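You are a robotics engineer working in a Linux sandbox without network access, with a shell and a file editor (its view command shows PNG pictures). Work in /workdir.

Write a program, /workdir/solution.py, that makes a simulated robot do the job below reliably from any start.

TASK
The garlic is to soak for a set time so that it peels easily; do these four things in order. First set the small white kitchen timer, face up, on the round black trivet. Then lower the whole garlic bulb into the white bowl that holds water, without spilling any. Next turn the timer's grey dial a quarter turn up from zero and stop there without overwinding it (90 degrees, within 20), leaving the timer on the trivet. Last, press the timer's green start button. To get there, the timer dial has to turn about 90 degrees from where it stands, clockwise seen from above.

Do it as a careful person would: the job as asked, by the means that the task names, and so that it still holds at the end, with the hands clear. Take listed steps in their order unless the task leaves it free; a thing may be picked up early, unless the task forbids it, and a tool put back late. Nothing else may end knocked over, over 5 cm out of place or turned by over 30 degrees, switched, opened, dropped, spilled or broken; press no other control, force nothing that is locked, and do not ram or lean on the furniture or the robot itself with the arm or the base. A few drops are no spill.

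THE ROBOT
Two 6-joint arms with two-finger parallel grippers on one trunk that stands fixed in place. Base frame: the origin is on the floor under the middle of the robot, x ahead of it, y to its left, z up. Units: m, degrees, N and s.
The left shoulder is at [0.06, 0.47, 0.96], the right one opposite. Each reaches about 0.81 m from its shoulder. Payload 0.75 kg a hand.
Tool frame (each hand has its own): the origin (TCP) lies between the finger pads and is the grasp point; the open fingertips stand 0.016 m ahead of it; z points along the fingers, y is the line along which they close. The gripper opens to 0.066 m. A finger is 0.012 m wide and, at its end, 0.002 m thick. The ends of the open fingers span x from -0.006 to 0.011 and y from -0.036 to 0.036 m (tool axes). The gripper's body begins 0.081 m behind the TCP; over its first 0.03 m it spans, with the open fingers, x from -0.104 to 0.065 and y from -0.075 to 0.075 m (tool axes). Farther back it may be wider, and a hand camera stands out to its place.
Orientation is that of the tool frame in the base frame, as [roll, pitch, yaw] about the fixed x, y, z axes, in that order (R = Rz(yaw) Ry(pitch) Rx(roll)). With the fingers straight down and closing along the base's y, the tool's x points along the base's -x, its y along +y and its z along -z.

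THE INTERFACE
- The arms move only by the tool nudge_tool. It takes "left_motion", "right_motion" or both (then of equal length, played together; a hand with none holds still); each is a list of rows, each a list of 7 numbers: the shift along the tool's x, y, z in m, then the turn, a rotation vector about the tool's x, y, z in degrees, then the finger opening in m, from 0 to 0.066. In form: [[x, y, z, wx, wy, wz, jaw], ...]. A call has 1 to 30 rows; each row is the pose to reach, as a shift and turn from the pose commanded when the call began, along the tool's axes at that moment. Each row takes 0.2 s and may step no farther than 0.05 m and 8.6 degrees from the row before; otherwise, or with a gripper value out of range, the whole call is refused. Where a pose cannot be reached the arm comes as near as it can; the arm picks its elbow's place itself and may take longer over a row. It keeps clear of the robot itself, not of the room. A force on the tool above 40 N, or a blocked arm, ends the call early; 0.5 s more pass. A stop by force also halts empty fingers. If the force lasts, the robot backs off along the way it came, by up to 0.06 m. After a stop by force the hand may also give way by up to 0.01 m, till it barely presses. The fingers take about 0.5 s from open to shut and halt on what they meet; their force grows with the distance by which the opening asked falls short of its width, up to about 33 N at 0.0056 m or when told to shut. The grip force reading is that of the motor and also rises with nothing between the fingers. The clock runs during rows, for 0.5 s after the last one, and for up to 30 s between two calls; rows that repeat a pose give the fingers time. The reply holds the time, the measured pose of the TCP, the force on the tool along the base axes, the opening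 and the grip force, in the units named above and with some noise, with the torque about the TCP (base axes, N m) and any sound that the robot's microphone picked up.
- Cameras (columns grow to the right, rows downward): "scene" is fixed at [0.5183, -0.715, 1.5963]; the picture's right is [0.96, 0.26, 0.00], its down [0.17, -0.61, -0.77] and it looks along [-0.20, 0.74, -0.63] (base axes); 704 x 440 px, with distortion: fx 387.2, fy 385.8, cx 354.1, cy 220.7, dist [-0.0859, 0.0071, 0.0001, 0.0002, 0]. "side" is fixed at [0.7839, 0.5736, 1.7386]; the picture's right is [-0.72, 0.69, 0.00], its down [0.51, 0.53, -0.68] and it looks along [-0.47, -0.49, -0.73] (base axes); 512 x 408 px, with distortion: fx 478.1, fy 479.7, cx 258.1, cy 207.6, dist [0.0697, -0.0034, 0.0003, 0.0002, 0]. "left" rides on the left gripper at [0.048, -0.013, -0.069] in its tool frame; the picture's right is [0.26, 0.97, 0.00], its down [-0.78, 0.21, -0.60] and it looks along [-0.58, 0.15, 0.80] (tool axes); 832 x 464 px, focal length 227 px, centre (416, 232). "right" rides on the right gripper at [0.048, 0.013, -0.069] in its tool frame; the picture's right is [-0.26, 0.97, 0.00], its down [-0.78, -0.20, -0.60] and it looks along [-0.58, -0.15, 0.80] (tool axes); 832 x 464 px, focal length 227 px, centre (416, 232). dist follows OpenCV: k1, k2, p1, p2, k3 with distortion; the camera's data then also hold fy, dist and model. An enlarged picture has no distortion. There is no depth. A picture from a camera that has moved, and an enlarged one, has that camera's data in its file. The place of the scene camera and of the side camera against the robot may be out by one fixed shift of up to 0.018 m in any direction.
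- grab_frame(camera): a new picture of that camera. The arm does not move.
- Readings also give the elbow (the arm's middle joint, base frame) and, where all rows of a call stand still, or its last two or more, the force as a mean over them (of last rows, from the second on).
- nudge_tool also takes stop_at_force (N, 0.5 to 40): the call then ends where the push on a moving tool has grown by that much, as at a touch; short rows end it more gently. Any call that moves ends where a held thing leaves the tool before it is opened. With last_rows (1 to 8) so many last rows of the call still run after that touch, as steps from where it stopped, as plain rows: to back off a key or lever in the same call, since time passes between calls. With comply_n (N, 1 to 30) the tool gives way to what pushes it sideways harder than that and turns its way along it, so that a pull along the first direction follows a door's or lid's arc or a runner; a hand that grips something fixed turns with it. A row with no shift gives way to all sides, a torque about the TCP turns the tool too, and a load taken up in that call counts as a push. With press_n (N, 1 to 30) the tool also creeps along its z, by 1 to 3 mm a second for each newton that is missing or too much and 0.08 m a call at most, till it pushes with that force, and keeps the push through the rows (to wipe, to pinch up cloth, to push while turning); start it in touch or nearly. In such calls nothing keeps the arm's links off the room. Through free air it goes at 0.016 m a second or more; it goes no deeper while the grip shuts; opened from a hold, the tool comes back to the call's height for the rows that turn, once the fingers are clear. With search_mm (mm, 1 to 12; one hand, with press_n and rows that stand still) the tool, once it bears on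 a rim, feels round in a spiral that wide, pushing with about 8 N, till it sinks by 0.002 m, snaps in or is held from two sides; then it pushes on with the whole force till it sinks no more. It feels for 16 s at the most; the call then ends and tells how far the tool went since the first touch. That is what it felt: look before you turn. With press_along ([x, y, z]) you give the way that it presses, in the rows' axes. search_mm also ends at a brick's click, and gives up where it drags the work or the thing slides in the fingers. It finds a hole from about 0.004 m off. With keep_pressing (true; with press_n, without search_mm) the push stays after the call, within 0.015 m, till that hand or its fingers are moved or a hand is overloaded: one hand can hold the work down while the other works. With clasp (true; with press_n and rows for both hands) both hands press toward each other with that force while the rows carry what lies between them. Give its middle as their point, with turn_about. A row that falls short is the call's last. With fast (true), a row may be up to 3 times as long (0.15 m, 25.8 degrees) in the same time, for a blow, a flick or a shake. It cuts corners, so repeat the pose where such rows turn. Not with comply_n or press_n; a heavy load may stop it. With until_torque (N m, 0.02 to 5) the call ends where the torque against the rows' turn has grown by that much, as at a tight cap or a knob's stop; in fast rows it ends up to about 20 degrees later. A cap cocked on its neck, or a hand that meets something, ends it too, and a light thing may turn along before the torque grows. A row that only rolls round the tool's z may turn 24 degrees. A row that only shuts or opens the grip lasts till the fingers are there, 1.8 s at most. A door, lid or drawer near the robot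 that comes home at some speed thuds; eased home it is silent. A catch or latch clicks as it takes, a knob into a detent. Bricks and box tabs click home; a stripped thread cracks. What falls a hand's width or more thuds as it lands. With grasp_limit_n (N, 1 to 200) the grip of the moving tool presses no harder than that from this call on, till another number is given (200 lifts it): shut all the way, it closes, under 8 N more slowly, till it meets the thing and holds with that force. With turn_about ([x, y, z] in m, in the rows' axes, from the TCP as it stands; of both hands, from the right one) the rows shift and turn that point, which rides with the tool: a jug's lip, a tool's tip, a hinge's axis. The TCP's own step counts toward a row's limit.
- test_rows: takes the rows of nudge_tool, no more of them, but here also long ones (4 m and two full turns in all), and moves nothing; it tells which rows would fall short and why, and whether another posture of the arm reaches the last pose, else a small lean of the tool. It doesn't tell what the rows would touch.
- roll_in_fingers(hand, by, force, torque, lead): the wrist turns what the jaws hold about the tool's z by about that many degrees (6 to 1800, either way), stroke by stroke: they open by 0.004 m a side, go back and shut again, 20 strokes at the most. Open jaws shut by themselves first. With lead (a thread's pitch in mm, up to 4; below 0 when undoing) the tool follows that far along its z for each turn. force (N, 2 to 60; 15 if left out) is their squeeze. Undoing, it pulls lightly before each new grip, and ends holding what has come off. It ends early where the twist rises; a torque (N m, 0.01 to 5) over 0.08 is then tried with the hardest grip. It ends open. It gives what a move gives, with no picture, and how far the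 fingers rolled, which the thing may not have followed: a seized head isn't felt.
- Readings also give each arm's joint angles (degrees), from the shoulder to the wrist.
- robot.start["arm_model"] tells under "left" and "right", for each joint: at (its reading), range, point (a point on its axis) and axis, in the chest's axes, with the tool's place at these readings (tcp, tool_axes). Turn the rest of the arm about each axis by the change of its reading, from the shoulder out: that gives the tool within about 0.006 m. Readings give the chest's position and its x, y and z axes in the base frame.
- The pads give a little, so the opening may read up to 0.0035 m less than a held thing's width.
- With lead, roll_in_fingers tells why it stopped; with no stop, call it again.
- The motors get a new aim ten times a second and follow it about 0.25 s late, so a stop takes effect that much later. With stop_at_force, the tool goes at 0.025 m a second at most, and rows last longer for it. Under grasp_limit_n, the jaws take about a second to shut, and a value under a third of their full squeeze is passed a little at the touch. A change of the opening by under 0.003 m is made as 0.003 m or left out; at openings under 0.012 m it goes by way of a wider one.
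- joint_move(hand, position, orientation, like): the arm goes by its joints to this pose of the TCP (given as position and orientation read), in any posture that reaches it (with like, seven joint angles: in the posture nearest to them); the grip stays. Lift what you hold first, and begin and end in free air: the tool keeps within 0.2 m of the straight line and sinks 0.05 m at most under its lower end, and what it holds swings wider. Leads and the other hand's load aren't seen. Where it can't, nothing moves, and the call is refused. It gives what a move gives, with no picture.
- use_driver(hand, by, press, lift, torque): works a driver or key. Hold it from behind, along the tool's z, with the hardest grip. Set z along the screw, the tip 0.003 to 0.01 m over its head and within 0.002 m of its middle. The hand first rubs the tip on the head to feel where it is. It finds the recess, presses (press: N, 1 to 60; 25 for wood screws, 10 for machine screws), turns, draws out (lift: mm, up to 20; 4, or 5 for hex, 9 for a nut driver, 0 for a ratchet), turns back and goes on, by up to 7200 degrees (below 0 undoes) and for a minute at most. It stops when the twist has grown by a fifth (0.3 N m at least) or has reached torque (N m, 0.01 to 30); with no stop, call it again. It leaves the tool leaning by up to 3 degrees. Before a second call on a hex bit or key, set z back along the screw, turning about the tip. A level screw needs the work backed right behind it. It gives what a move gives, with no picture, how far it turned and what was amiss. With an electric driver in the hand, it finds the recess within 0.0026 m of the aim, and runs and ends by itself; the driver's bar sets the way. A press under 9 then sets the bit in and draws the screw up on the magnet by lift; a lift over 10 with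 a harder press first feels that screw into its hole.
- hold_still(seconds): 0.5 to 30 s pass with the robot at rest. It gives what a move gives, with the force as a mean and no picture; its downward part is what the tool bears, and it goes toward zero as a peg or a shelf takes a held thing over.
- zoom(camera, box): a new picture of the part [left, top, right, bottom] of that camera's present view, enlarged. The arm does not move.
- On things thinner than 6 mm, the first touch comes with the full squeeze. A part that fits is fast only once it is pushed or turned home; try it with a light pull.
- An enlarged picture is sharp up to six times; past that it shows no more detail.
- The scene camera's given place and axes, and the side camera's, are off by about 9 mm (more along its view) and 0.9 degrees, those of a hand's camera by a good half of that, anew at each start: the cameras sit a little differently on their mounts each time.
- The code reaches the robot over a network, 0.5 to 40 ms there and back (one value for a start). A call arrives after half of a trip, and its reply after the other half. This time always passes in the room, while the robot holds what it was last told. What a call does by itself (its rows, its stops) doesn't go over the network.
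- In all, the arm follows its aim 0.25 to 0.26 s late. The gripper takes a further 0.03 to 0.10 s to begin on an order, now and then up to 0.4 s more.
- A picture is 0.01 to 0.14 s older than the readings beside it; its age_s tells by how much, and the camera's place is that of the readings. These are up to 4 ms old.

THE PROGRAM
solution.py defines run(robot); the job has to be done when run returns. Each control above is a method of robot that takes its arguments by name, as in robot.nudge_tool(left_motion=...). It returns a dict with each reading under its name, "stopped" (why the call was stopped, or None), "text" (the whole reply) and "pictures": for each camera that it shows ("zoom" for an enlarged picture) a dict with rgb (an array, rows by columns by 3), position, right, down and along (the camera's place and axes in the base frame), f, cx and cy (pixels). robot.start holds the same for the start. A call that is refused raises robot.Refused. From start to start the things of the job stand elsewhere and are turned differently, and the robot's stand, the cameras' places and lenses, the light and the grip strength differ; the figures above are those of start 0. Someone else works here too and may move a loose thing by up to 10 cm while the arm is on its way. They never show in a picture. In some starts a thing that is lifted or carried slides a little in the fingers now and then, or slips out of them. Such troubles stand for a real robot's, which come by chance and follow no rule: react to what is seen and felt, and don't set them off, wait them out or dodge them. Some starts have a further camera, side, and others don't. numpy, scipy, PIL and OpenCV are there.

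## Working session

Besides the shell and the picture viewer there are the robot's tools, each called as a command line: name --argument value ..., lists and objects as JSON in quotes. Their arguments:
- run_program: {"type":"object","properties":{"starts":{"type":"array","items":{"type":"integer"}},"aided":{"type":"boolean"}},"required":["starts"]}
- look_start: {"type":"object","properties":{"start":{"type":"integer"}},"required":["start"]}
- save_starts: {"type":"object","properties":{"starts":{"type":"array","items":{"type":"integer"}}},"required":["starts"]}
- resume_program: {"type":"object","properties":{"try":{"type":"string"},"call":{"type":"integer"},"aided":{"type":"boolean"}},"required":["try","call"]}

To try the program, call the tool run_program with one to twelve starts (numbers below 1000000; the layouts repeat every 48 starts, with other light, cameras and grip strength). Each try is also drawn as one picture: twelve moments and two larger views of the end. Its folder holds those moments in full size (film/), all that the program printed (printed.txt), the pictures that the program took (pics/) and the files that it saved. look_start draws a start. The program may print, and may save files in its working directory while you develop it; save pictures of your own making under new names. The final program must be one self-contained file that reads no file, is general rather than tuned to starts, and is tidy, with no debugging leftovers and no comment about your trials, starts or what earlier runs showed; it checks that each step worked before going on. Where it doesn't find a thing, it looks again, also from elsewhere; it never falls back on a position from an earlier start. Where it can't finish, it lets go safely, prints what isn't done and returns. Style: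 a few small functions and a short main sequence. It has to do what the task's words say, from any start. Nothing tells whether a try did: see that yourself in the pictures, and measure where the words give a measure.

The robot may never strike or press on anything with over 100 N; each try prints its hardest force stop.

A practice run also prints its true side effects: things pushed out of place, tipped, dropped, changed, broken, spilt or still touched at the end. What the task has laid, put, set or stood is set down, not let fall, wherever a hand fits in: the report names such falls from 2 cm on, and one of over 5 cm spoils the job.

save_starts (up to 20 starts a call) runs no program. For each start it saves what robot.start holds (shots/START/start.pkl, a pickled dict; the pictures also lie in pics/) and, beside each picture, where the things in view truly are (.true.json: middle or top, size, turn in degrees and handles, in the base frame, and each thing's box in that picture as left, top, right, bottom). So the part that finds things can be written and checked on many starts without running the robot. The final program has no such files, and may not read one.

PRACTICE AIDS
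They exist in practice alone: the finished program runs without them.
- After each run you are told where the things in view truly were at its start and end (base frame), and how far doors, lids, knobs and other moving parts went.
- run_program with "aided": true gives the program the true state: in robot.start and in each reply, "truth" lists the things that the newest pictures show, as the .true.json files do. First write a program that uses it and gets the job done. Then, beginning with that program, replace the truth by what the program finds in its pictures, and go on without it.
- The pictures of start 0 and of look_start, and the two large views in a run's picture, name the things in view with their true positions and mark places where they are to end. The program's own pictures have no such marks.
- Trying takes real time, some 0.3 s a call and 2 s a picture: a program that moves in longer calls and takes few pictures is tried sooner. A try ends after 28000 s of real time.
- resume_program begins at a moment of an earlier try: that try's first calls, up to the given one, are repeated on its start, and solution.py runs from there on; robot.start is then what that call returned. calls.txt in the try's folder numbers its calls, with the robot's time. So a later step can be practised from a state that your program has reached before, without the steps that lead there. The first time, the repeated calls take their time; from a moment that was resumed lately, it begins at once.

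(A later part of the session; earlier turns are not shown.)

run_program --starts '[657735,225249,933518,170751,959674,165790,395915,852784,908335,744564,566104,804330]'

```text
start 657735: the program ran to its end; ended at 159 s after 122 calls; force stops 0; side effects: none; picture: runs/029_start657735/film.png
truly, at the start (base frame, m): kitchen timer middle [0.523, -0.308, 0.931], turned 77.0 degrees; trivet middle [0.506, -0.088, 0.929], turned 1.0 degrees; garlic bulb middle [0.47, 0.14, 0.946], turned -45.0 degrees; cereal bowl middle [0.582, 0.333, 0.954], turned -143.0 degrees; timer dial middle [0.537, -0.326, 0.948], turned to 0.0 degrees (shut 0.0, open 300.0); timer start button middle [0.547, -0.292, 0.945], slid to -0.0 (shut 0.0, open 0.002)
truly, at the end (base frame, m): kitchen timer middle [0.506, -0.085, 0.949], turned 0.0 degrees; trivet middle [0.505, -0.089, 0.929], turned 0.0 degrees; garlic bulb middle [0.596, 0.329, 0.963], turned -21.0 degrees; cereal bowl middle [0.582, 0.333, 0.954], turned -143.0 degrees; timer dial middle [0.493, -0.103, 0.966], turned to 91.3 degrees (shut 0.0, open 300.0); timer start button middle [0.528, -0.105, 0.963], slid to -0.0 (shut 0.0, open 0.002)
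truly, parts that move: timer dial turns from 0 (shut) to 300 (open) degrees: 0 at the start, 0 to 91.3 on the way, 91.3 at the end; timer start button slides from 0 (shut) to 2 (open) mm: -0 at the start, -0 to 2.5 on the way, -0 at the end; kitchen scale tare button slides from 0 (shut) to 2 (open) mm: -0 at the start, -0 to -0 on the way, -0 at the end; top drawer slides from 0 (shut) to 475 (open) mm: 0 at the start, 0 to 0 on the way, 0 at the end; left pan cupboard door turns from 0 (shut) to 108 (open) degrees: 0 at the start, 0 to 0 on the way, 0 at the end
Setback: the timer is not where it was.

start 225249: the program ran to its end; ended at 151 s after 107 calls; force stops 0; side effects: none; picture: runs/029_start225249/film.png
truly, at the start (base frame, m): kitchen timer middle [0.567, -0.294, 0.931], turned 173.0 degrees; trivet middle [0.54, -0.03, 0.929], turned -90.0 degrees; garlic bulb middle [0.406, 0.165, 0.946], turned -164.0 degrees; cereal bowl middle [0.457, 0.324, 0.954], turned 33.0 degrees; timer dial middle [0.583, -0.278, 0.948], turned to 0.0 degrees (shut 0.0, open 300.0); timer start button middle [0.549, -0.272, 0.945], slid to -0.0 (shut 0.0, open 0.002); lid middle [0.705, 0.37, 1.187], turned -120.0 degrees; jar lid middle [0.705, 0.525, 1.02], turned -130.0 degrees; sunflower oil bottle middle [0.705, 0.37, 1.056], turned -120.0 degrees
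truly, at the end (base frame, m): kitchen timer middle [0.525, -0.044, 0.949], turned 89.0 degrees; trivet middle [0.539, -0.031, 0.929], turned -91.0 degrees; garlic bulb middle [0.465, 0.321, 0.963], turned -143.0 degrees; cereal bowl middle [0.457, 0.324, 0.954], turned 33.0 degrees; timer dial middle [0.543, -0.058, 0.966], turned to 90.8 degrees (shut 0.0, open 300.0); timer start button middle [0.545, -0.023, 0.963], slid to -0.0 (shut 0.0, open 0.002); lid middle [0.705, 0.37, 1.187], turned -120.0 degrees; jar lid middle [0.705, 0.525, 1.02], turned -130.0 degrees; sunflower oil bottle middle [0.705, 0.37, 1.056], turned -120.0 degrees
truly, parts that move: timer dial turns from 0 (shut) to 300 (open) degrees: 0 at the start, 0 to 90.8 on the way, 90.8 at the end; timer start button slides from 0 (shut) to 2 (open) mm: -0 at the start, -0 to 2.5 on the way, -0 at the end; kitchen scale tare button slides from 0 (shut) to 2 (open) mm: -0 at the start, -0 to -0 on the way, -0 at the end; left pan cupboard door turns from 0 (shut) to 108 (open) degrees: 0 at the start, 0 to 0 on the way, 0 at the end; top drawer slides from 0 (shut) to 475 (open) mm: 0 at the start, 0 to 0 on the way, 0 at the end

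start 933518: the program ran to its end; ended at 161 s after 123 calls; force stops 0; side effects: none; picture: runs/029_start933518/film.png
truly, at the start (base frame, m): kitchen timer middle [0.499, -0.301, 0.931], turned 123.0 degrees; trivet middle [0.414, 0.002, 0.929], turned 14.0 degrees; garlic bulb middle [0.47, 0.161, 0.946], turned -6.0 degrees; cereal bowl middle [0.473, 0.315, 0.954], turned 138.0 degrees; timer dial middle [0.522, -0.303, 0.948], turned to 0.0 degrees (shut 0.0, open 300.0); timer start button middle [0.504, -0.273, 0.945], slid to -0.0 (shut 0.0, open 0.002); lid middle [0.655, 0.42, 1.187], turned -120.0 degrees; sunflower oil bottle middle [0.655, 0.42, 1.056], turned -120.0 degrees; jar lid middle [0.655, 0.575, 1.02], turned -130.0 degrees; garlic paste jar middle [0.655, 0.575, 0.971], turned -130.0 degrees
truly, at the end (base frame, m): kitchen timer middle [0.416, 0.009, 0.949], turned 168.0 degrees; trivet middle [0.415, 0.002, 0.929], turned 13.0 degrees; garlic bulb middle [0.482, 0.315, 0.963], turned 26.0 degrees; cereal bowl middle [0.473, 0.315, 0.954], turned 138.0 degrees; timer dial middle [0.433, 0.023, 0.966], turned to 86.1 degrees (shut 0.0, open 300.0); timer start button middle [0.399, 0.033, 0.963], slid to -0.0 (shut 0.0, open 0.002); lid middle [0.655, 0.42, 1.187], turned -120.0 degrees; sunflower oil bottle middle [0.655, 0.42, 1.056], turned -120.0 degrees; jar lid middle [0.655, 0.575, 1.02], turned -130.0 degrees; kitchen scale tare button middle [0.619, -0.595, 0.939], slid to -0.0 (shut 0.0, open 0.002); garlic paste jar middle [0.655, 0.575, 0.971], turned -130.0 degrees
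truly, parts that move: timer dial turns from 0 (shut) to 300 (open) degrees: 0 at the start, 0 to 86.1 on the way, 86.1 at the end; timer start button slides from 0 (shut) to 2 (open) mm: -0 at the start, -0 to 2.5 on the way, -0 at the end; kitchen scale tare button slides from 0 (shut) to 2 (open) mm: -0 at the start, -0 to -0 on the way, -0 at the end; left pan cupboard door turns from 0 (shut) to 108 (open) degrees: 0 at the start, 0 to 0 on the way, 0 at the end
Setback: the timer is not where it was.

start 170751: the program ran to its end; ended at 137 s after 103 calls; force stops 0; side effects: none; picture: runs/029_start170751/film.png
truly, at the start (base frame, m): kitchen timer middle [0.351, -0.119, 0.931], turned 51.0 degrees; trivet middle [0.44, 0.07, 0.929], turned -90.0 degrees; garlic bulb middle [0.349, 0.202, 0.946], turned 176.0 degrees; cereal bowl middle [0.393, 0.335, 0.954], turned -172.0 degrees; timer dial middle [0.356, -0.141, 0.948], turned to 0.0 degrees (shut 0.0, open 300.0); timer start button middle [0.38, -0.115, 0.945], slid to -0.0 (shut 0.0, open 0.002); kitchen scale tare button middle [0.569, -0.545, 0.939], slid to -0.0 (shut 0.0, open 0.002); lid middle [0.605, 0.47, 1.187], turned -120.0 degrees; kitchen scale middle [0.655, -0.49, 0.929], turned -90.0 degrees; onion bowl middle [0.635, 0.345, 0.957], turned -90.0 degrees; sunflower oil bottle middle [0.605, 0.47, 1.056], turned -120.0 degrees; spoon rest middle [0.655, 0.21, 0.932], turned 2.0 degrees
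truly, at the end (base frame, m): kitchen timer middle [0.444, 0.08, 0.949], turned 88.0 degrees; trivet middle [0.44, 0.071, 0.929], turned -91.0 degrees; garlic bulb middle [0.4, 0.331, 0.963], turned -132.0 degrees; cereal bowl middle [0.393, 0.335, 0.954], turned -172.0 degrees; timer dial middle [0.462, 0.065, 0.966], turned to 86.4 degrees (shut 0.0, open 300.0); timer start button middle [0.465, 0.1, 0.963], slid to -0.0 (shut 0.0, open 0.002); lid middle [0.605, 0.47, 1.187], turned -120.0 degrees; sunflower oil bottle middle [0.605, 0.47, 1.056], turned -120.0 degrees; jar lid middle [0.605, 0.625, 1.02], turned -130.0 degrees; kitchen scale tare button middle [0.569, -0.545, 0.939], slid to -0.0 (shut 0.0, open 0.002); garlic paste jar middle [0.605, 0.625, 0.971], turned -130.0 degrees; onion bowl middle [0.635, 0.345, 0.957], turned -90.0 degrees; teaspoon middle [0.625, 0.55, 0.927], turned -10.0 degrees; kitchen scale middle [0.655, -0.49, 0.929], turned -90.0 degrees
truly, parts that move: timer dial turns from 0 (shut) to 300 (open) degrees: 0 at the start, 0 to 86.4 on the way, 86.4 at the end; timer start button slides from 0 (shut) to 2 (open) mm: -0 at the start, -0 to 2.5 on the way, -0 at the end; kitchen scale tare button slides from 0 (shut) to 2 (open) mm: -0 at the start, -0 to -0 on the way, -0 at the end; left pan cupboard door turns from 0 (shut) to 108 (open) degrees: 0 at the start, 0 to 0 on the way, 0 at the end

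start 959674: the program ran to its end; ended at 167 s after 130 calls; force stops 0; side effects: none; picture: runs/029_start959674/film.png
truly, at the start (base frame, m): kitchen timer middle [0.598, -0.213, 0.931], turned -82.0 degrees; trivet middle [0.555, 0.0, 0.929], turned -174.0 degrees; garlic bulb middle [0.474, 0.148, 0.946], turned -113.0 degrees; cereal bowl middle [0.566, 0.332, 0.954], turned -100.0 degrees; timer dial middle [0.578, -0.202, 0.948], turned to 0.0 degrees (shut 0.0, open 300.0); timer start button middle [0.581, -0.237, 0.945], slid to -0.0 (shut 0.0, open 0.002)
truly, at the end (base frame, m): kitchen timer middle [0.543, -0.011, 0.949], turned -13.0 degrees; trivet middle [0.556, -0.003, 0.929], turned -175.0 degrees; garlic bulb middle [0.574, 0.328, 0.963], turned -88.0 degrees; cereal bowl middle [0.566, 0.332, 0.954], turned -100.0 degrees; timer dial middle [0.525, -0.025, 0.966], turned to 88.6 degrees (shut 0.0, open 300.0); timer start button middle [0.559, -0.035, 0.963], slid to -0.0 (shut 0.0, open 0.002)
truly, parts that move: timer dial turns from 0 (shut) to 300 (open) degrees: 0 at the start, 0 to 88.6 on the way, 88.6 at the end; timer start button slides from 0 (shut) to 2 (open) mm: -0 at the start, -0 to 2.5 on the way, -0 at the end; kitchen scale tare button slides from 0 (shut) to 2 (open) mm: -0 at the start, -0 to -0 on the way, -0 at the end; left pan cupboard door turns from 0 (shut) to 108 (open) degrees: 0 at the start, 0 to 0 on the way, 0 at the end; top drawer slides from 0 (shut) to 475 (open) mm: 0 at the start, 0 to 0 on the way, 0 at the end

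start 165790: the program ran to its end; ended at 142 s after 110 calls; force stops 0; side effects: none; picture: runs/029_start165790/film.png
truly, at the start (base frame, m): kitchen timer middle [0.544, -0.359, 0.931], turned -35.0 degrees; trivet middle [0.507, -0.039, 0.929], turned -164.0 degrees; garlic bulb middle [0.408, 0.138, 0.946], turned -153.0 degrees; cereal bowl middle [0.49, 0.354, 0.954], turned -159.0 degrees; timer dial middle [0.522, -0.366, 0.948], turned to 0.0 degrees (shut 0.0, open 300.0); timer start button middle [0.55, -0.388, 0.945], slid to -0.0 (shut 0.0, open 0.002); lid middle [0.705, 0.37, 1.187], turned -120.0 degrees; jar lid middle [0.705, 0.525, 1.02], turned -130.0 degrees; sunflower oil bottle middle [0.705, 0.37, 1.056], turned -120.0 degrees
truly, at the end (base frame, m): kitchen timer middle [0.496, -0.054, 0.949], turned -12.0 degrees; trivet middle [0.506, -0.04, 0.929], turned -164.0 degrees; garlic bulb middle [0.496, 0.351, 0.963], turned -124.0 degrees; cereal bowl middle [0.49, 0.354, 0.954], turned -159.0 degrees; timer dial middle [0.478, -0.069, 0.966], turned to 86.3 degrees (shut 0.0, open 300.0); timer start button middle [0.512, -0.078, 0.963], slid to -0.0 (shut 0.0, open 0.002); lid middle [0.705, 0.37, 1.187], turned -120.0 degrees; jar lid middle [0.705, 0.525, 1.02], turned -130.0 degrees
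truly, parts that move: timer dial turns from 0 (shut) to 300 (open) degrees: 0 at the start, 0 to 86.3 on the way, 86.3 at the end; timer start button slides from 0 (shut) to 2 (open) mm: -0 at the start, -0 to 2.5 on the way, -0 at the end; kitchen scale tare button slides from 0 (shut) to 2 (open) mm: -0 at the start, -0 to -0 on the way, -0 at the end; left pan cupboard door turns from 0 (shut) to 108 (open) degrees: 0 at the start, 0 to 0 on the way, 0 at the end; second drawer slides from 0 (shut) to 475 (open) mm: 0 at the start, 0 to 0 on the way, 0 at the end

start 395915: the program ran to its end; ended at 141 s after 110 calls; force stops 0; side effects: none; picture: runs/029_start395915/film.png
truly, at the start (base frame, m): kitchen timer middle [0.49, -0.282, 0.931], turned -22.0 degrees; trivet middle [0.557, -0.096, 0.929], turned -89.0 degrees; garlic bulb middle [0.548, 0.07, 0.946], turned -82.0 degrees; cereal bowl middle [0.535, 0.308, 0.954], turned 25.0 degrees; timer dial middle [0.47, -0.294, 0.948], turned to 0.0 degrees (shut 0.0, open 300.0); timer start button middle [0.502, -0.308, 0.945], slid to -0.0 (shut 0.0, open 0.002)
truly, at the end (base frame, m): kitchen timer middle [0.552, -0.114, 0.949], turned -16.0 degrees; trivet middle [0.556, -0.099, 0.929], turned -90.0 degrees; garlic bulb middle [0.546, 0.302, 0.963], turned -67.0 degrees; cereal bowl middle [0.535, 0.308, 0.954], turned 25.0 degrees; timer dial middle [0.534, -0.128, 0.966], turned to 83.6 degrees (shut 0.0, open 300.0); timer start button middle [0.567, -0.139, 0.963], slid to -0.0 (shut 0.0, open 0.002)
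truly, parts that move: timer dial turns from 0 (shut) to 300 (open) degrees: 0 at the start, 0 to 83.6 on the way, 83.6 at the end; timer start button slides from 0 (shut) to 2 (open) mm: -0 at the start, -0 to 2.5 on the way, -0 at the end; left pan cupboard door turns from 0 (shut) to 108 (open) degrees: 0 at the start, 0 to 0 on the way, 0 at the end; top drawer slides from 0 (shut) to 475 (open) mm: 0 at the start, 0 to 0 on the way, 0 at the end; second drawer slides from 0 (shut) to 475 (open) mm: 0 at the start, 0 to 0 on the way, 0 at the end

start 852784: the program ran to its end; ended at 159 s after 114 calls; force stops 0; side effects: none; picture: runs/029_start852784/film.png
truly, at the start (base frame, m): kitchen timer middle [0.419, -0.175, 0.931], turned -95.0 degrees; trivet middle [0.44, 0.07, 0.929], turned -90.0 degrees; garlic bulb middle [0.476, 0.206, 0.946], turned 95.0 degrees; cereal bowl middle [0.407, 0.356, 0.954], turned 119.0 degrees; timer dial middle [0.402, -0.159, 0.948], turned to 0.0 degrees (shut 0.0, open 300.0); timer start button middle [0.397, -0.194, 0.945], slid to -0.0 (shut 0.0, open 0.002); kitchen scale tare button middle [0.569, -0.545, 0.939], slid to -0.0 (shut 0.0, open 0.002); lid middle [0.605, 0.47, 1.187], turned -120.0 degrees; kitchen scale middle [0.655, -0.49, 0.929], turned -90.0 degrees; onion bowl middle [0.635, 0.345, 0.957], turned -90.0 degrees; sunflower oil bottle middle [0.605, 0.47, 1.056], turned -120.0 degrees; spoon rest middle [0.655, 0.21, 0.932], turned 2.0 degrees
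truly, at the end (base frame, m): kitchen timer middle [0.44, 0.067, 0.949], turned -21.0 degrees; trivet middle [0.44, 0.072, 0.929], turned -91.0 degrees; garlic bulb middle [0.415, 0.354, 0.963], turned 109.0 degrees; cereal bowl middle [0.407, 0.356, 0.954], turned 119.0 degrees; timer dial middle [0.421, 0.055, 0.966], turned to 89.8 degrees (shut 0.0, open 300.0); timer start button middle [0.452, 0.04, 0.963], slid to -0.0 (shut 0.0, open 0.002); lid middle [0.605, 0.47, 1.187], turned -120.0 degrees; sunflower oil bottle middle [0.605, 0.47, 1.056], turned -120.0 degrees; jar lid middle [0.605, 0.625, 1.02], turned -130.0 degrees; kitchen scale tare button middle [0.569, -0.545, 0.939], slid to -0.0 (shut 0.0, open 0.002); garlic paste jar middle [0.605, 0.625, 0.971], turned -130.0 degrees; onion bowl middle [0.635, 0.345, 0.957], turned -90.0 degrees; teaspoon middle [0.625, 0.55, 0.927], turned -10.0 degrees; kitchen scale middle [0.655, -0.49, 0.929], turned -90.0 degrees
truly, parts that move: timer dial turns from 0 (shut) to 300 (open) degrees: 0 at the start, 0 to 89.8 on the way, 89.8 at the end; timer start button slides from 0 (shut) to 2 (open) mm: -0 at the start, -0 to 2.5 on the way, -0 at the end; kitchen scale tare button slides from 0 (shut) to 2 (open) mm: -0 at the start, -0 to -0 on the way, -0 at the end; top drawer slides from 0 (shut) to 475 (open) mm: 0 at the start, 0 to 0 on the way, 0 at the end

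start 908335: the program ran to its end; ended at 145 s after 110 calls; force stops 0; side effects: none; picture: runs/029_start908335/film.png
truly, at the start (base frame, m): kitchen timer middle [0.513, -0.257, 0.931], turned 0.0 degrees; trivet middle [0.518, -0.028, 0.929], turned 5.0 degrees; garlic bulb middle [0.538, 0.134, 0.946], turned 149.0 degrees; cereal bowl middle [0.524, 0.281, 0.954], turned 7.0 degrees; timer dial middle [0.499, -0.275, 0.948], turned to 0.0 degrees (shut 0.0, open 300.0); timer start button middle [0.534, -0.277, 0.945], slid to -0.0 (shut 0.0, open 0.002); lid middle [0.705, 0.37, 1.187], turned -120.0 degrees; jar lid middle [0.705, 0.525, 1.02], turned -130.0 degrees; sunflower oil bottle middle [0.705, 0.37, 1.056], turned -120.0 degrees
truly, at the end (base frame, m): kitchen timer middle [0.507, -0.041, 0.949], turned -2.0 degrees; trivet middle [0.517, -0.029, 0.929], turned 4.0 degrees; garlic bulb middle [0.531, 0.278, 0.963], turned 175.0 degrees; cereal bowl middle [0.524, 0.281, 0.954], turned 7.0 degrees; timer dial middle [0.492, -0.058, 0.966], turned to 89.5 degrees (shut 0.0, open 300.0); timer start button middle [0.527, -0.061, 0.963], slid to -0.0 (shut 0.0, open 0.002); lid middle [0.705, 0.37, 1.187], turned -120.0 degrees; jar lid middle [0.705, 0.525, 1.02], turned -130.0 degrees
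truly, parts that move: timer dial turns from 0 (shut) to 300 (open) degrees: 0 at the start, 0 to 89.5 on the way, 89.5 at the end; timer start button slides from 0 (shut) to 2 (open) mm: -0 at the start, -0 to 2.5 on the way, -0 at the end; kitchen scale tare button slides from 0 (shut) to 2 (open) mm: -0 at the start, -0 to -0 on the way, -0 at the end

start 744564: the program ran to its end; ended at 157 s after 114 calls; force stops 0; side effects: none; picture: runs/029_start744564/film.png
truly, at the start (base frame, m): kitchen timer middle [0.492, -0.235, 0.931], turned 132.0 degrees; trivet middle [0.437, 0.004, 0.929], turned -172.0 degrees; garlic bulb middle [0.453, 0.159, 0.946], turned 96.0 degrees; cereal bowl middle [0.401, 0.351, 0.954], turned -77.0 degrees; timer dial middle [0.515, -0.233, 0.948], turned to 0.0 degrees (shut 0.0, open 300.0); timer start button middle [0.493, -0.206, 0.945], slid to -0.0 (shut 0.0, open 0.002); kitchen scale tare button middle [0.619, -0.595, 0.939], slid to -0.0 (shut 0.0, open 0.002)
truly, at the end (base frame, m): kitchen timer middle [0.44, 0.008, 0.949], turned -104.0 degrees; trivet middle [0.437, 0.006, 0.929], turned -172.0 degrees; garlic bulb middle [0.41, 0.348, 0.963], turned 112.0 degrees; cereal bowl middle [0.401, 0.351, 0.954], turned -77.0 degrees; timer dial middle [0.426, 0.025, 0.966], turned to 89.2 degrees (shut 0.0, open 300.0); timer start button middle [0.415, -0.008, 0.963], slid to -0.0 (shut 0.0, open 0.002); lid middle [0.655, 0.42, 1.187], turned -120.0 degrees; sunflower oil bottle middle [0.655, 0.42, 1.056], turned -120.0 degrees; jar lid middle [0.655, 0.575, 1.02], turned -130.0 degrees; kitchen scale tare button middle [0.619, -0.595, 0.939], slid to -0.0 (shut 0.0, open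 0.002); garlic paste jar middle [0.655, 0.575, 0.971], turned -130.0 degrees
truly, parts that move: timer dial turns from 0 (shut) to 300 (open) degrees: 0 at the start, 0 to 90.2 on the way, 89.2 at the end; timer start button slides from 0 (shut) to 2 (open) mm: -0 at the start, -0 to 2.5 on the way, -0 at the end; kitchen scale tare button slides from 0 (shut) to 2 (open) mm: -0 at the start, -0 to -0 on the way, -0 at the end; left pan cupboard door turns from 0 (shut) to 108 (open) degrees: 0 at the start, 0 to 0 on the way, 0 at the end; top drawer slides from 0 (shut) to 475 (open) mm: 0 at the start, 0 to 0 on the way, 0 at the end

start 566104: the program ran to its end; ended at 133 s after 104 calls; force stops 0; side effects: none; picture: runs/029_start566104/film.png
truly, at the start (base frame, m): kitchen timer middle [0.417, -0.304, 0.931], turned 1.0 degrees; trivet middle [0.373, -0.142, 0.929], turned -90.0 degrees; garlic bulb middle [0.406, 0.012, 0.946], turned -139.0 degrees; cereal bowl middle [0.393, 0.184, 0.954], turned 10.0 degrees; timer dial middle [0.403, -0.322, 0.948], turned to 0.0 degrees (shut 0.0, open 300.0); timer start button middle [0.438, -0.324, 0.945], slid to -0.0 (shut 0.0, open 0.002); jar lid middle [0.605, 0.425, 1.02], turned -130.0 degrees; lid middle [0.605, 0.27, 1.187], turned -120.0 degrees; garlic paste jar middle [0.605, 0.425, 0.971], turned -130.0 degrees; sunflower oil bottle middle [0.605, 0.27, 1.056], turned -120.0 degrees; teaspoon middle [0.625, 0.35, 0.927], turned -10.0 degrees
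truly, at the end (base frame, m): kitchen timer middle [0.375, -0.145, 0.949], turned -20.0 degrees; trivet middle [0.373, -0.142, 0.929], turned -90.0 degrees; garlic bulb middle [0.401, 0.177, 0.963], turned -128.0 degrees; cereal bowl middle [0.393, 0.184, 0.954], turned 10.0 degrees; timer dial middle [0.356, -0.158, 0.966], turned to 88.2 degrees (shut 0.0, open 300.0); timer start button middle [0.388, -0.171, 0.963], slid to -0.0 (shut 0.0, open 0.002); jar lid middle [0.605, 0.425, 1.02], turned -130.0 degrees; lid middle [0.605, 0.27, 1.187], turned -120.0 degrees; garlic paste jar middle [0.605, 0.425, 0.971], turned -130.0 degrees; sunflower oil bottle middle [0.605, 0.27, 1.056], turned -120.0 degrees
truly, parts that move: timer dial turns from 0 (shut) to 300 (open) degrees: 0 at the start, 0 to 88.2 on the way, 88.2 at the end; timer start button slides from 0 (shut) to 2 (open) mm: -0 at the start, -0 to 2.5 on the way, -0 at the end

start 804330: the program ran to its end; ended at 141 s after 110 calls; force stops 0; side effects: none; picture: runs/029_start804330/film.png
truly, at the start (base frame, m): kitchen timer middle [0.462, -0.317, 0.931], turned -40.0 degrees; trivet middle [0.501, -0.123, 0.929], turned 1.0 degrees; garlic bulb middle [0.444, 0.038, 0.946], turned -5.0 degrees; cereal bowl middle [0.45, 0.247, 0.954], turned -17.0 degrees; timer dial middle [0.44, -0.322, 0.948], turned to 0.0 degrees (shut 0.0, open 300.0); timer start button middle [0.465, -0.346, 0.945], slid to -0.0 (shut 0.0, open 0.002); jar lid middle [0.705, 0.425, 1.02], turned -130.0 degrees
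truly, at the end (base frame, m): kitchen timer middle [0.502, -0.129, 0.949], turned -23.0 degrees; trivet middle [0.499, -0.125, 0.929], turned 0.0 degrees; garlic bulb middle [0.459, 0.245, 0.963], turned -1.0 degrees; cereal bowl middle [0.45, 0.247, 0.954], turned -17.0 degrees; timer dial middle [0.482, -0.14, 0.966], turned to 87.0 degrees (shut 0.0, open 300.0); timer start button middle [0.514, -0.156, 0.963], slid to -0.0 (shut 0.0, open 0.002); jar lid middle [0.705, 0.425, 1.02], turned -130.0 degrees
truly, parts that move: timer dial turns from 0 (shut) to 300 (open) degrees: 0 at the start, 0 to 87 on the way, 87 at the end; timer start button slides from 0 (shut) to 2 (open) mm: -0 at the start, -0 to 2.5 on the way, -0 at the end; left pan cupboard door turns from 0 (shut) to 108 (open) degrees: 0 at the start, 0 to 0 on the way, 0 at the end; top drawer slides from 0 (shut) to 475 (open) mm: 0 at the start, 0 to 0 on the way, 0 at the end
```

run_program --starts '[784780,640712,543456,462742,354739,455916,200781,544248,898053,850751,612269,777974]'

```text
start 784780: the program ran to its end; ended at 142 s after 107 calls; force stops 0; side effects: none; picture: runs/030_start784780/film.png
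truly, at the start (base frame, m): kitchen timer middle [0.611, -0.31, 0.931], turned -94.0 degrees; trivet middle [0.536, -0.109, 0.929], turned -93.0 degrees; garlic bulb middle [0.51, 0.047, 0.946], turned -154.0 degrees; cereal bowl middle [0.498, 0.245, 0.954], turned -162.0 degrees; timer dial middle [0.594, -0.295, 0.948], turned to 0.0 degrees (shut 0.0, open 300.0); timer start button middle [0.59, -0.33, 0.945], slid to -0.0 (shut 0.0, open 0.002)
truly, at the end (base frame, m): kitchen timer middle [0.534, -0.109, 0.949], turned -11.0 degrees; trivet middle [0.535, -0.109, 0.929], turned -94.0 degrees; garlic bulb middle [0.511, 0.239, 0.963], turned -154.0 degrees; cereal bowl middle [0.498, 0.245, 0.954], turned -162.0 degrees; timer dial middle [0.517, -0.124, 0.966], turned to 89.5 degrees (shut 0.0, open 300.0); timer start button middle [0.551, -0.133, 0.963], slid to -0.0 (shut 0.0, open 0.002)
truly, parts that move: timer dial turns from 0 (shut) to 300 (open) degrees: 0 at the start, 0 to 90.1 on the way, 89.5 at the end; timer start button slides from 0 (shut) to 2 (open) mm: -0 at the start, -0 to 2.5 on the way, -0 at the end; kitchen scale tare button slides from 0 (shut) to 2 (open) mm: -0 at the start, -0 to -0 on the way, -0 at the end; left pan cupboard door turns from 0 (shut) to 108 (open) degrees: 0 at the start, 0 to 0 on the way, 0 at the end; top drawer slides from 0 (shut) to 475 (open) mm: 0 at the start, 0 to 0 on the way, 0 at the end

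start 640712: the program ran to its end; ended at 140 s after 109 calls; force stops 0; side effects: none; picture: runs/030_start640712/film.png
truly, at the start (base frame, m): kitchen timer middle [0.481, -0.269, 0.931], turned 103.0 degrees; trivet middle [0.446, -0.069, 0.929], turned 96.0 degrees; garlic bulb middle [0.463, 0.114, 0.946], turned 104.0 degrees; cereal bowl middle [0.449, 0.298, 0.954], turned 139.0 degrees; timer dial middle [0.502, -0.279, 0.948], turned to 0.0 degrees (shut 0.0, open 300.0); timer start button middle [0.496, -0.244, 0.945], slid to -0.0 (shut 0.0, open 0.002); lid middle [0.655, 0.37, 1.187], turned -120.0 degrees; jar lid middle [0.655, 0.525, 1.02], turned -130.0 degrees; sunflower oil bottle middle [0.655, 0.37, 1.056], turned -120.0 degrees; garlic paste jar middle [0.655, 0.525, 0.971], turned -130.0 degrees
truly, at the end (base frame, m): kitchen timer middle [0.449, -0.07, 0.949], turned 167.0 degrees; trivet middle [0.445, -0.071, 0.929], turned 95.0 degrees; garlic bulb middle [0.457, 0.295, 0.963], turned 122.0 degrees; cereal bowl middle [0.449, 0.298, 0.954], turned 139.0 degrees; timer dial middle [0.467, -0.056, 0.966], turned to 88.3 degrees (shut 0.0, open 300.0); timer start button middle [0.433, -0.046, 0.963], slid to -0.0 (shut 0.0, open 0.002); lid middle [0.655, 0.37, 1.187], turned -120.0 degrees; jar lid middle [0.655, 0.525, 1.02], turned -130.0 degrees; sunflower oil bottle middle [0.655, 0.37, 1.056], turned -120.0 degrees; garlic paste jar middle [0.655, 0.525, 0.971], turned -130.0 degrees; kitchen scale tare button middle [0.619, -0.645, 0.939], slid to -0.0 (shut 0.0, open 0.002)
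truly, parts that move: timer dial turns from 0 (shut) to 300 (open) degrees: 0 at the start, 0 to 88.3 on the way, 88.3 at the end; timer start button slides from 0 (shut) to 2 (open) mm: -0 at the start, -0 to 2.5 on the way, -0 at the end; kitchen scale tare button slides from 0 (shut) to 2 (open) mm: -0 at the start, -0 to -0 on the way, -0 at the end

start 543456: the program ran to its end; ended at 139 s after 106 calls; force stops 0; side effects: none; picture: runs/030_start543456/film.png
truly, at the start (base frame, m): kitchen timer middle [0.45, -0.337, 0.931], turned -65.0 degrees; trivet middle [0.508, -0.102, 0.929], turned 77.0 degrees; garlic bulb middle [0.507, 0.116, 0.946], turned 103.0 degrees; cereal bowl middle [0.519, 0.36, 0.954], turned -153.0 degrees; timer dial middle [0.428, -0.332, 0.948], turned to 0.0 degrees (shut 0.0, open 300.0); timer start button middle [0.441, -0.364, 0.945], slid to -0.0 (shut 0.0, open 0.002); lid middle [0.705, 0.37, 1.187], turned -120.0 degrees; jar lid middle [0.705, 0.525, 1.02], turned -130.0 degrees; sunflower oil bottle middle [0.705, 0.37, 1.056], turned -120.0 degrees
truly, at the end (base frame, m): kitchen timer middle [0.509, -0.096, 0.949], turned -10.0 degrees; trivet middle [0.509, -0.102, 0.929], turned 77.0 degrees; garlic bulb middle [0.526, 0.358, 0.963], turned 127.0 degrees; cereal bowl middle [0.519, 0.36, 0.954], turned -153.0 degrees; timer dial middle [0.492, -0.112, 0.966], turned to 89.9 degrees (shut 0.0, open 300.0); timer start button middle [0.526, -0.12, 0.963], slid to -0.0 (shut 0.0, open 0.002); lid middle [0.705, 0.37, 1.187], turned -120.0 degrees; jar lid middle [0.705, 0.525, 1.02], turned -130.0 degrees
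truly, parts that move: timer dial turns from 0 (shut) to 300 (open) degrees: 0 at the start, 0 to 89.9 on the way, 89.9 at the end; timer start button slides from 0 (shut) to 2 (open) mm: -0 at the start, -0 to 2.5 on the way, -0 at the end; kitchen scale tare button slides from 0 (shut) to 2 (open) mm: -0 at the start, -0 to -0 on the way, -0 at the end; left pan cupboard door turns from 0 (shut) to 108 (open) degrees: 0 at the start, 0 to 0 on the way, 0 at the end; top drawer slides from 0 (shut) to 475 (open) mm: 0 at the start, 0 to 0 on the way, 0 at the end; second drawer slides from 0 (shut) to 475 (open) mm: 0 at the start, 0 to 0 on the way, 0 at the end

start 462742: the program ran to its end; ended at 142 s after 109 calls; force stops 0; side effects: none; picture: runs/030_start462742/film.png
truly, at the start (base frame, m): kitchen timer middle [0.472, -0.259, 0.931], turned 80.0 degrees; trivet middle [0.448, -0.045, 0.929], turned -148.0 degrees; garlic bulb middle [0.39, 0.148, 0.946], turned 140.0 degrees; cereal bowl middle [0.454, 0.334, 0.954], turned 61.0 degrees; timer dial middle [0.487, -0.276, 0.948], turned to 0.0 degrees (shut 0.0, open 300.0); timer start button middle [0.495, -0.242, 0.945], slid to -0.0 (shut 0.0, open 0.002); lid middle [0.655, 0.37, 1.187], turned -120.0 degrees; jar lid middle [0.655, 0.525, 1.02], turned -130.0 degrees; sunflower oil bottle middle [0.655, 0.37, 1.056], turned -120.0 degrees; garlic paste jar middle [0.655, 0.525, 0.971], turned -130.0 degrees
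truly, at the end (base frame, m): kitchen timer middle [0.451, -0.043, 0.949], turned 178.0 degrees; trivet middle [0.447, -0.046, 0.929], turned -149.0 degrees; garlic bulb middle [0.46, 0.332, 0.963], turned 166.0 degrees; cereal bowl middle [0.454, 0.334, 0.954], turned 61.0 degrees; timer dial middle [0.465, -0.026, 0.966], turned to 87.5 degrees (shut 0.0, open 300.0); timer start button middle [0.43, -0.022, 0.963], slid to -0.0 (shut 0.0, open 0.002); lid middle [0.655, 0.37, 1.187], turned -120.0 degrees; jar lid middle [0.655, 0.525, 1.02], turned -130.0 degrees; sunflower oil bottle middle [0.655, 0.37, 1.056], turned -120.0 degrees; garlic paste jar middle [0.655, 0.525, 0.971], turned -130.0 degrees; kitchen scale tare button middle [0.619, -0.645, 0.939], slid to -0.0 (shut 0.0, open 0.002)
truly, parts that move: timer dial turns from 0 (shut) to 300 (open) degrees: 0 at the start, 0 to 87.5 on the way, 87.5 at the end; timer start button slides from 0 (shut) to 2 (open) mm: -0 at the start, -0 to 2.5 on the way, -0 at the end; kitchen scale tare button slides from 0 (shut) to 2 (open) mm: -0 at the start, -0 to -0 on the way, -0 at the end; left pan cupboard door turns from 0 (shut) to 108 (open) degrees: 0 at the start, 0 to 0 on the way, 0 at the end

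start 354739: the program ran to its end; ended at 137 s after 108 calls; force stops 0; side effects: none; picture: runs/030_start354739/film.png
truly, at the start (base frame, m): kitchen timer middle [0.396, -0.197, 0.931], turned -37.0 degrees; trivet middle [0.404, -0.028, 0.929], turned -88.0 degrees; garlic bulb middle [0.454, 0.159, 0.946], turned -103.0 degrees; cereal bowl middle [0.419, 0.356, 0.954], turned -135.0 degrees; timer dial middle [0.374, -0.203, 0.948], turned to 0.0 degrees (shut 0.0, open 300.0); timer start button middle [0.401, -0.226, 0.945], slid to -0.0 (shut 0.0, open 0.002)
truly, at the end (base frame, m): kitchen timer middle [0.401, -0.031, 0.949], turned -4.0 degrees; trivet middle [0.402, -0.03, 0.929], turned -89.0 degrees; garlic bulb middle [0.429, 0.351, 0.963], turned -76.0 degrees; cereal bowl middle [0.419, 0.356, 0.954], turned -135.0 degrees; timer dial middle [0.386, -0.048, 0.966], turned to 88.1 degrees (shut 0.0, open 300.0); timer start button middle [0.42, -0.052, 0.963], slid to -0.0 (shut 0.0, open 0.002); lid middle [0.655, 0.42, 1.187], turned -120.0 degrees; sunflower oil bottle middle [0.655, 0.42, 1.056], turned -120.0 degrees; jar lid middle [0.655, 0.575, 1.02], turned -130.0 degrees; kitchen scale tare button middle [0.619, -0.595, 0.939], slid to -0.0 (shut 0.0, open 0.002); garlic paste jar middle [0.655, 0.575, 0.971], turned -130.0 degrees
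truly, parts that move: timer dial turns from 0 (shut) to 300 (open) degrees: 0 at the start, 0 to 88.1 on the way, 88.1 at the end; timer start button slides from 0 (shut) to 2 (open) mm: -0 at the start, -0 to 2.5 on the way, -0 at the end; left pan cupboard door turns from 0 (shut) to 108 (open) degrees: 0 at the start, 0 to 0 on the way, 0 at the end; kitchen scale tare button slides from 0 (shut) to 2 (open) mm: -0 at the start, -0 to -0 on the way, -0 at the end

start 455916: the program ran to its end; ended at 149 s after 113 calls; force stops 0; side effects: none; picture: runs/030_start455916/film.png
truly, at the start (base frame, m): kitchen timer middle [0.483, -0.284, 0.931], turned 112.0 degrees; trivet middle [0.444, -0.063, 0.929], turned 94.0 degrees; garlic bulb middle [0.37, 0.113, 0.946], turned 40.0 degrees; cereal bowl middle [0.468, 0.294, 0.954], turned 28.0 degrees; timer dial middle [0.505, -0.29, 0.948], turned to 0.0 degrees (shut 0.0, open 300.0); timer start button middle [0.494, -0.257, 0.945], slid to -0.0 (shut 0.0, open 0.002); lid middle [0.655, 0.37, 1.187], turned -120.0 degrees; jar lid middle [0.655, 0.525, 1.02], turned -130.0 degrees; sunflower oil bottle middle [0.655, 0.37, 1.056], turned -120.0 degrees; garlic paste jar middle [0.655, 0.525, 0.971], turned -130.0 degrees
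truly, at the end (base frame, m): kitchen timer middle [0.416, -0.069, 0.949], turned -178.0 degrees; trivet middle [0.444, -0.063, 0.929], turned 94.0 degrees; garlic bulb middle [0.474, 0.291, 0.963], turned 66.0 degrees; cereal bowl middle [0.468, 0.294, 0.954], turned 28.0 degrees; timer dial middle [0.43, -0.051, 0.966], turned to 90.0 degrees (shut 0.0, open 300.0); timer start button middle [0.395, -0.05, 0.963], slid to -0.0 (shut 0.0, open 0.002); lid middle [0.655, 0.37, 1.187], turned -120.0 degrees; jar lid middle [0.655, 0.525, 1.02], turned -130.0 degrees; sunflower oil bottle middle [0.655, 0.37, 1.056], turned -120.0 degrees; garlic paste jar middle [0.655, 0.525, 0.971], turned -130.0 degrees; kitchen scale tare button middle [0.619, -0.645, 0.939], slid to -0.0 (shut 0.0, open 0.002)
truly, parts that move: timer dial turns from 0 (shut) to 300 (open) degrees: 0 at the start, 0 to 90 on the way, 90 at the end; timer start button slides from 0 (shut) to 2 (open) mm: -0 at the start, -0 to 2.5 on the way, -0 at the end; kitchen scale tare button slides from 0 (shut) to 2 (open) mm: -0 at the start, -0 to -0 on the way, -0 at the end; left pan cupboard door turns from 0 (shut) to 108 (open) degrees: 0 at the start, 0 to 0 on the way, 0 at the end
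Setback: the timer is not where it was.

start 200781: the program ran to its end; ended at 146 s after 108 calls; force stops 0; side effects: none; picture: runs/030_start200781/film.png
truly, at the start (base frame, m): kitchen timer middle [0.515, -0.312, 0.931], turned 67.0 degrees; trivet middle [0.438, -0.035, 0.929], turned 146.0 degrees; garlic bulb middle [0.454, 0.152, 0.946], turned 172.0 degrees; cereal bowl middle [0.424, 0.307, 0.954], turned -16.0 degrees; timer dial middle [0.526, -0.332, 0.948], turned to 0.0 degrees (shut 0.0, open 300.0); timer start button middle [0.542, -0.3, 0.945], slid to -0.0 (shut 0.0, open 0.002); lid middle [0.655, 0.32, 1.187], turned -120.0 degrees; jar lid middle [0.655, 0.475, 1.02], turned -130.0 degrees; sunflower oil bottle middle [0.655, 0.32, 1.056], turned -120.0 degrees; garlic paste jar middle [0.655, 0.475, 0.971], turned -130.0 degrees
truly, at the end (base frame, m): kitchen timer middle [0.439, -0.036, 0.949], turned 178.0 degrees; trivet middle [0.437, -0.037, 0.929], turned 145.0 degrees; garlic bulb middle [0.429, 0.305, 0.963], turned -172.0 degrees; cereal bowl middle [0.424, 0.307, 0.954], turned -16.0 degrees; timer dial middle [0.453, -0.019, 0.966], turned to 87.7 degrees (shut 0.0, open 300.0); timer start button middle [0.418, -0.015, 0.963], slid to -0.0 (shut 0.0, open 0.002); lid middle [0.655, 0.32, 1.187], turned -120.0 degrees; jar lid middle [0.655, 0.475, 1.02], turned -130.0 degrees; sunflower oil bottle middle [0.655, 0.32, 1.056], turned -120.0 degrees; garlic paste jar middle [0.655, 0.475, 0.971], turned -130.0 degrees
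truly, parts that move: timer dial turns from 0 (shut) to 300 (open) degrees: 0 at the start, 0 to 87.8 on the way, 87.7 at the end; timer start button slides from 0 (shut) to 2 (open) mm: -0 at the start, -0 to 2.5 on the way, -0 at the end; kitchen scale tare button slides from 0 (shut) to 2 (open) mm: -0 at the start, -0 to -0 on the way, -0 at the end

start 544248: the program ran to its end; ended at 212 s after 145 calls; force stops 0; side effects: none; picture: runs/030_start544248/film.png
truly, at the start (base frame, m): kitchen timer middle [0.386, -0.242, 0.931], turned -169.0 degrees; trivet middle [0.327, -0.047, 0.929], turned -70.0 degrees; garlic bulb middle [0.323, 0.122, 0.946], turned 161.0 degrees; cereal bowl middle [0.383, 0.273, 0.954], turned 36.0 degrees; timer dial middle [0.396, -0.222, 0.948], turned to 0.0 degrees (shut 0.0, open 300.0); timer start button middle [0.362, -0.226, 0.945], slid to -0.0 (shut 0.0, open 0.002); lid middle [0.555, 0.37, 1.187], turned -120.0 degrees; jar lid middle [0.555, 0.525, 1.02], turned -130.0 degrees; sunflower oil bottle middle [0.555, 0.37, 1.056], turned -120.0 degrees; garlic paste jar middle [0.555, 0.525, 0.971], turned -130.0 degrees; teaspoon middle [0.575, 0.45, 0.927], turned -10.0 degrees; onion bowl middle [0.585, 0.245, 0.957], turned -90.0 degrees
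truly, at the end (base frame, m): kitchen timer middle [0.331, -0.048, 0.949], turned 19.0 degrees; trivet middle [0.327, -0.048, 0.929], turned -71.0 degrees; garlic bulb middle [0.393, 0.269, 0.963], turned -177.0 degrees; cereal bowl middle [0.383, 0.273, 0.954], turned 36.0 degrees; timer dial middle [0.323, -0.07, 0.966], turned to 87.6 degrees (shut 0.0, open 300.0); timer start button middle [0.357, -0.06, 0.963], slid to -0.0 (shut 0.0, open 0.002); lid middle [0.555, 0.37, 1.187], turned -120.0 degrees; jar lid middle [0.555, 0.525, 1.02], turned -130.0 degrees; sunflower oil bottle middle [0.555, 0.37, 1.056], turned -120.0 degrees; garlic paste jar middle [0.555, 0.525, 0.971], turned -130.0 degrees; kitchen scale tare button middle [0.519, -0.645, 0.939], slid to -0.0 (shut 0.0, open 0.002); teaspoon middle [0.575, 0.45, 0.927], turned -10.0 degrees; kitchen scale middle [0.605, -0.59, 0.929], turned -90.0 degrees; onion bowl middle [0.585, 0.245, 0.957], turned -90.0 degrees
truly, parts that move: timer dial turns from 0 (shut) to 300 (open) degrees: 0 at the start, 0 to 87.6 on the way, 87.6 at the end; timer start button slides from 0 (shut) to 2 (open) mm: -0 at the start, -0 to 2.5 on the way, -0 at the end; kitchen scale tare button slides from 0 (shut) to 2 (open) mm: -0 at the start, -0 to -0 on the way, -0 at the end
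Setback: stopped in row 5 (right hand): the held thing left the tool; the commanded pose is now the measured one.
Setback: the fingers have shut to 0.000 m instead of 0.0065 m.

start 898053: the program ran to its end; ended at 149 s after 114 calls; force stops 0; side effects: none; picture: runs/030_start898053/film.png
truly, at the start (base frame, m): kitchen timer middle [0.495, -0.33, 0.931], turned -58.0 degrees; trivet middle [0.488, -0.073, 0.929], turned -90.0 degrees; garlic bulb middle [0.52, 0.109, 0.946], turned -61.0 degrees; cereal bowl middle [0.45, 0.364, 0.954], turned -27.0 degrees; timer dial middle [0.472, -0.328, 0.948], turned to 0.0 degrees (shut 0.0, open 300.0); timer start button middle [0.489, -0.359, 0.945], slid to -0.0 (shut 0.0, open 0.002); lid middle [0.705, 0.37, 1.187], turned -120.0 degrees; jar lid middle [0.705, 0.525, 1.02], turned -130.0 degrees; sunflower oil bottle middle [0.705, 0.37, 1.056], turned -120.0 degrees
truly, at the end (base frame, m): kitchen timer middle [0.489, -0.074, 0.949], turned -12.0 degrees; trivet middle [0.486, -0.074, 0.929], turned -91.0 degrees; garlic bulb middle [0.459, 0.362, 0.963], turned -38.0 degrees; cereal bowl middle [0.45, 0.364, 0.954], turned -27.0 degrees; timer dial middle [0.471, -0.089, 0.966], turned to 87.6 degrees (shut 0.0, open 300.0); timer start button middle [0.505, -0.098, 0.963], slid to -0.0 (shut 0.0, open 0.002); lid middle [0.705, 0.37, 1.187], turned -120.0 degrees; jar lid middle [0.705, 0.525, 1.02], turned -130.0 degrees; sunflower oil bottle middle [0.705, 0.37, 1.056], turned -120.0 degrees
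truly, parts that move: timer dial turns from 0 (shut) to 300 (open) degrees: 0 at the start, 0 to 87.6 on the way, 87.6 at the end; timer start button slides from 0 (shut) to 2 (open) mm: -0 at the start, -0 to 2.5 on the way, -0 at the end; kitchen scale tare button slides from 0 (shut) to 2 (open) mm: -0 at the start, -0 to -0 on the way, -0 at the end; left pan cupboard door turns from 0 (shut) to 108 (open) degrees: 0 at the start, 0 to 0 on the way, 0 at the end; top drawer slides from 0 (shut) to 475 (open) mm: 0 at the start, 0 to 0 on the way, 0 at the end
Setback: the timer is not where it was.

start 850751: the program ran to its end; ended at 140 s after 106 calls; force stops 0; side effects: none; picture: runs/030_start850751/film.png
truly, at the start (base frame, m): kitchen timer middle [0.441, -0.26, 0.931], turned 66.0 degrees; trivet middle [0.362, -0.063, 0.929], turned 2.0 degrees; garlic bulb middle [0.326, 0.117, 0.946], turned -15.0 degrees; cereal bowl middle [0.408, 0.28, 0.954], turned -160.0 degrees; timer dial middle [0.452, -0.28, 0.948], turned to 0.0 degrees (shut 0.0, open 300.0); timer start button middle [0.468, -0.249, 0.945], slid to -0.0 (shut 0.0, open 0.002); lid middle [0.605, 0.37, 1.187], turned -120.0 degrees; jar lid middle [0.605, 0.525, 1.02], turned -130.0 degrees; sunflower oil bottle middle [0.605, 0.37, 1.056], turned -120.0 degrees; garlic paste jar middle [0.605, 0.525, 0.971], turned -130.0 degrees; teaspoon middle [0.625, 0.45, 0.927], turned -10.0 degrees
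truly, at the end (base frame, m): kitchen timer middle [0.361, -0.068, 0.949], turned -24.0 degrees; trivet middle [0.362, -0.064, 0.929], turned 2.0 degrees; garlic bulb middle [0.413, 0.281, 0.963], turned 10.0 degrees; cereal bowl middle [0.408, 0.28, 0.954], turned -160.0 degrees; timer dial middle [0.341, -0.079, 0.966], turned to 85.8 degrees (shut 0.0, open 300.0); timer start button middle [0.372, -0.095, 0.963], slid to -0.0 (shut 0.0, open 0.002); lid middle [0.605, 0.37, 1.187], turned -120.0 degrees; jar lid middle [0.605, 0.525, 1.02], turned -130.0 degrees; sunflower oil bottle middle [0.605, 0.37, 1.056], turned -120.0 degrees; garlic paste jar middle [0.605, 0.525, 0.971], turned -130.0 degrees; kitchen scale tare button middle [0.569, -0.645, 0.939], slid to -0.0 (shut 0.0, open 0.002); teaspoon middle [0.625, 0.45, 0.927], turned -10.0 degrees
truly, parts that move: timer dial turns from 0 (shut) to 300 (open) degrees: 0 at the start, 0 to 85.8 on the way, 85.8 at the end; timer start button slides from 0 (shut) to 2 (open) mm: -0 at the start, -0 to 2.5 on the way, -0 at the end; kitchen scale tare button slides from 0 (shut) to 2 (open) mm: -0 at the start, -0 to -0 on the way, -0 at the end

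start 612269: the program ran to its end; ended at 165 s after 125 calls; force stops 0; side effects: none; picture: runs/030_start612269/film.png
truly, at the start (base frame, m): kitchen timer middle [0.407, -0.283, 0.931], turned -19.0 degrees; trivet middle [0.462, -0.093, 0.929], turned 175.0 degrees; garlic bulb middle [0.41, 0.06, 0.946], turned 70.0 degrees; cereal bowl middle [0.472, 0.252, 0.954], turned 107.0 degrees; timer dial middle [0.388, -0.295, 0.948], turned to 0.0 degrees (shut 0.0, open 300.0); timer start button middle [0.42, -0.309, 0.945], slid to -0.0 (shut 0.0, open 0.002); jar lid middle [0.655, 0.475, 1.02], turned -130.0 degrees; lid middle [0.655, 0.32, 1.187], turned -120.0 degrees; garlic paste jar middle [0.655, 0.475, 0.971], turned -130.0 degrees; sunflower oil bottle middle [0.655, 0.32, 1.056], turned -120.0 degrees
truly, at the end (base frame, m): kitchen timer middle [0.466, -0.094, 0.949], turned -14.0 degrees; trivet middle [0.46, -0.095, 0.929], turned 175.0 degrees; garlic bulb middle [0.482, 0.249, 0.964], turned 92.0 degrees; cereal bowl middle [0.472, 0.252, 0.954], turned 107.0 degrees; timer dial middle [0.447, -0.108, 0.966], turned to 87.2 degrees (shut 0.0, open 300.0); timer start button middle [0.481, -0.119, 0.963], slid to -0.0 (shut 0.0, open 0.002); lid middle [0.655, 0.32, 1.187], turned -120.0 degrees; jar lid middle [0.655, 0.475, 1.02], turned -130.0 degrees; sunflower oil bottle middle [0.655, 0.32, 1.056], turned -120.0 degrees; garlic paste jar middle [0.655, 0.475, 0.971], turned -130.0 degrees
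truly, parts that move: timer dial turns from 0 (shut) to 300 (open) degrees: 0 at the start, 0 to 87.2 on the way, 87.2 at the end; timer start button slides from 0 (shut) to 2 (open) mm: -0 at the start, -0 to 2.5 on the way, -0 at the end; kitchen scale tare button slides from 0 (shut) to 2 (open) mm: -0 at the start, -0 to -0 on the way, -0 at the end; left pan cupboard door turns from 0 (shut) to 108 (open) degrees: 0 at the start, 0 to 0 on the way, 0 at the end
Setback: the timer is not where it was.

start 777974: the program ran to its end; ended at 167 s after 123 calls; force stops 0; side effects: none; picture: runs/030_start777974/film.png
truly, at the start (base frame, m): kitchen timer middle [0.418, -0.202, 0.931], turned -114.0 degrees; trivet middle [0.364, 0.006, 0.929], turned 158.0 degrees; garlic bulb middle [0.323, 0.21, 0.946], turned -157.0 degrees; cereal bowl middle [0.428, 0.359, 0.954], turned -16.0 degrees; timer dial middle [0.407, -0.182, 0.948], turned to 0.0 degrees (shut 0.0, open 300.0); timer start button middle [0.391, -0.213, 0.945], slid to -0.0 (shut 0.0, open 0.002)
truly, at the end (base frame, m): kitchen timer middle [0.364, 0.003, 0.949], turned -3.0 degrees; trivet middle [0.363, 0.004, 0.929], turned 157.0 degrees; garlic bulb middle [0.437, 0.355, 0.963], turned -126.0 degrees; cereal bowl middle [0.428, 0.359, 0.954], turned -16.0 degrees; timer dial middle [0.349, -0.014, 0.966], turned to 86.5 degrees (shut 0.0, open 300.0); timer start button middle [0.383, -0.018, 0.963], slid to -0.0 (shut 0.0, open 0.002); lid middle [0.605, 0.47, 1.187], turned -120.0 degrees; sunflower oil bottle middle [0.605, 0.47, 1.056], turned -120.0 degrees; kitchen scale tare button middle [0.569, -0.545, 0.939], slid to -0.0 (shut 0.0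, open 0.002); jar lid middle [0.605, 0.625, 1.02], turned -130.0 degrees; garlic paste jar middle [0.605, 0.625, 0.971], turned -130.0 degrees; onion bowl middle [0.635, 0.345, 0.957], turned -90.0 degrees; kitchen scale middle [0.655, -0.49, 0.929], turned -90.0 degrees; teaspoon middle [0.625, 0.55, 0.927], turned -10.0 degrees
truly, parts that move: timer dial turns from 0 (shut) to 300 (open) degrees: 0 at the start, 0 to 86.5 on the way, 86.5 at the end; timer start button slides from 0 (shut) to 2 (open) mm: -0 at the start, -0 to 2.5 on the way, -0 at the end; kitchen scale tare button slides from 0 (shut) to 2 (open) mm: -0 at the start, -0 to -0 on the way, -0 at the end; left pan cupboard door turns from 0 (shut) to 108 (open) degrees: 0 at the start, 0 to 0 on the way, 0 at the end
Setback: stopped in row 5 (right hand): the held thing left the tool; the commanded pose is now the measured one.
```

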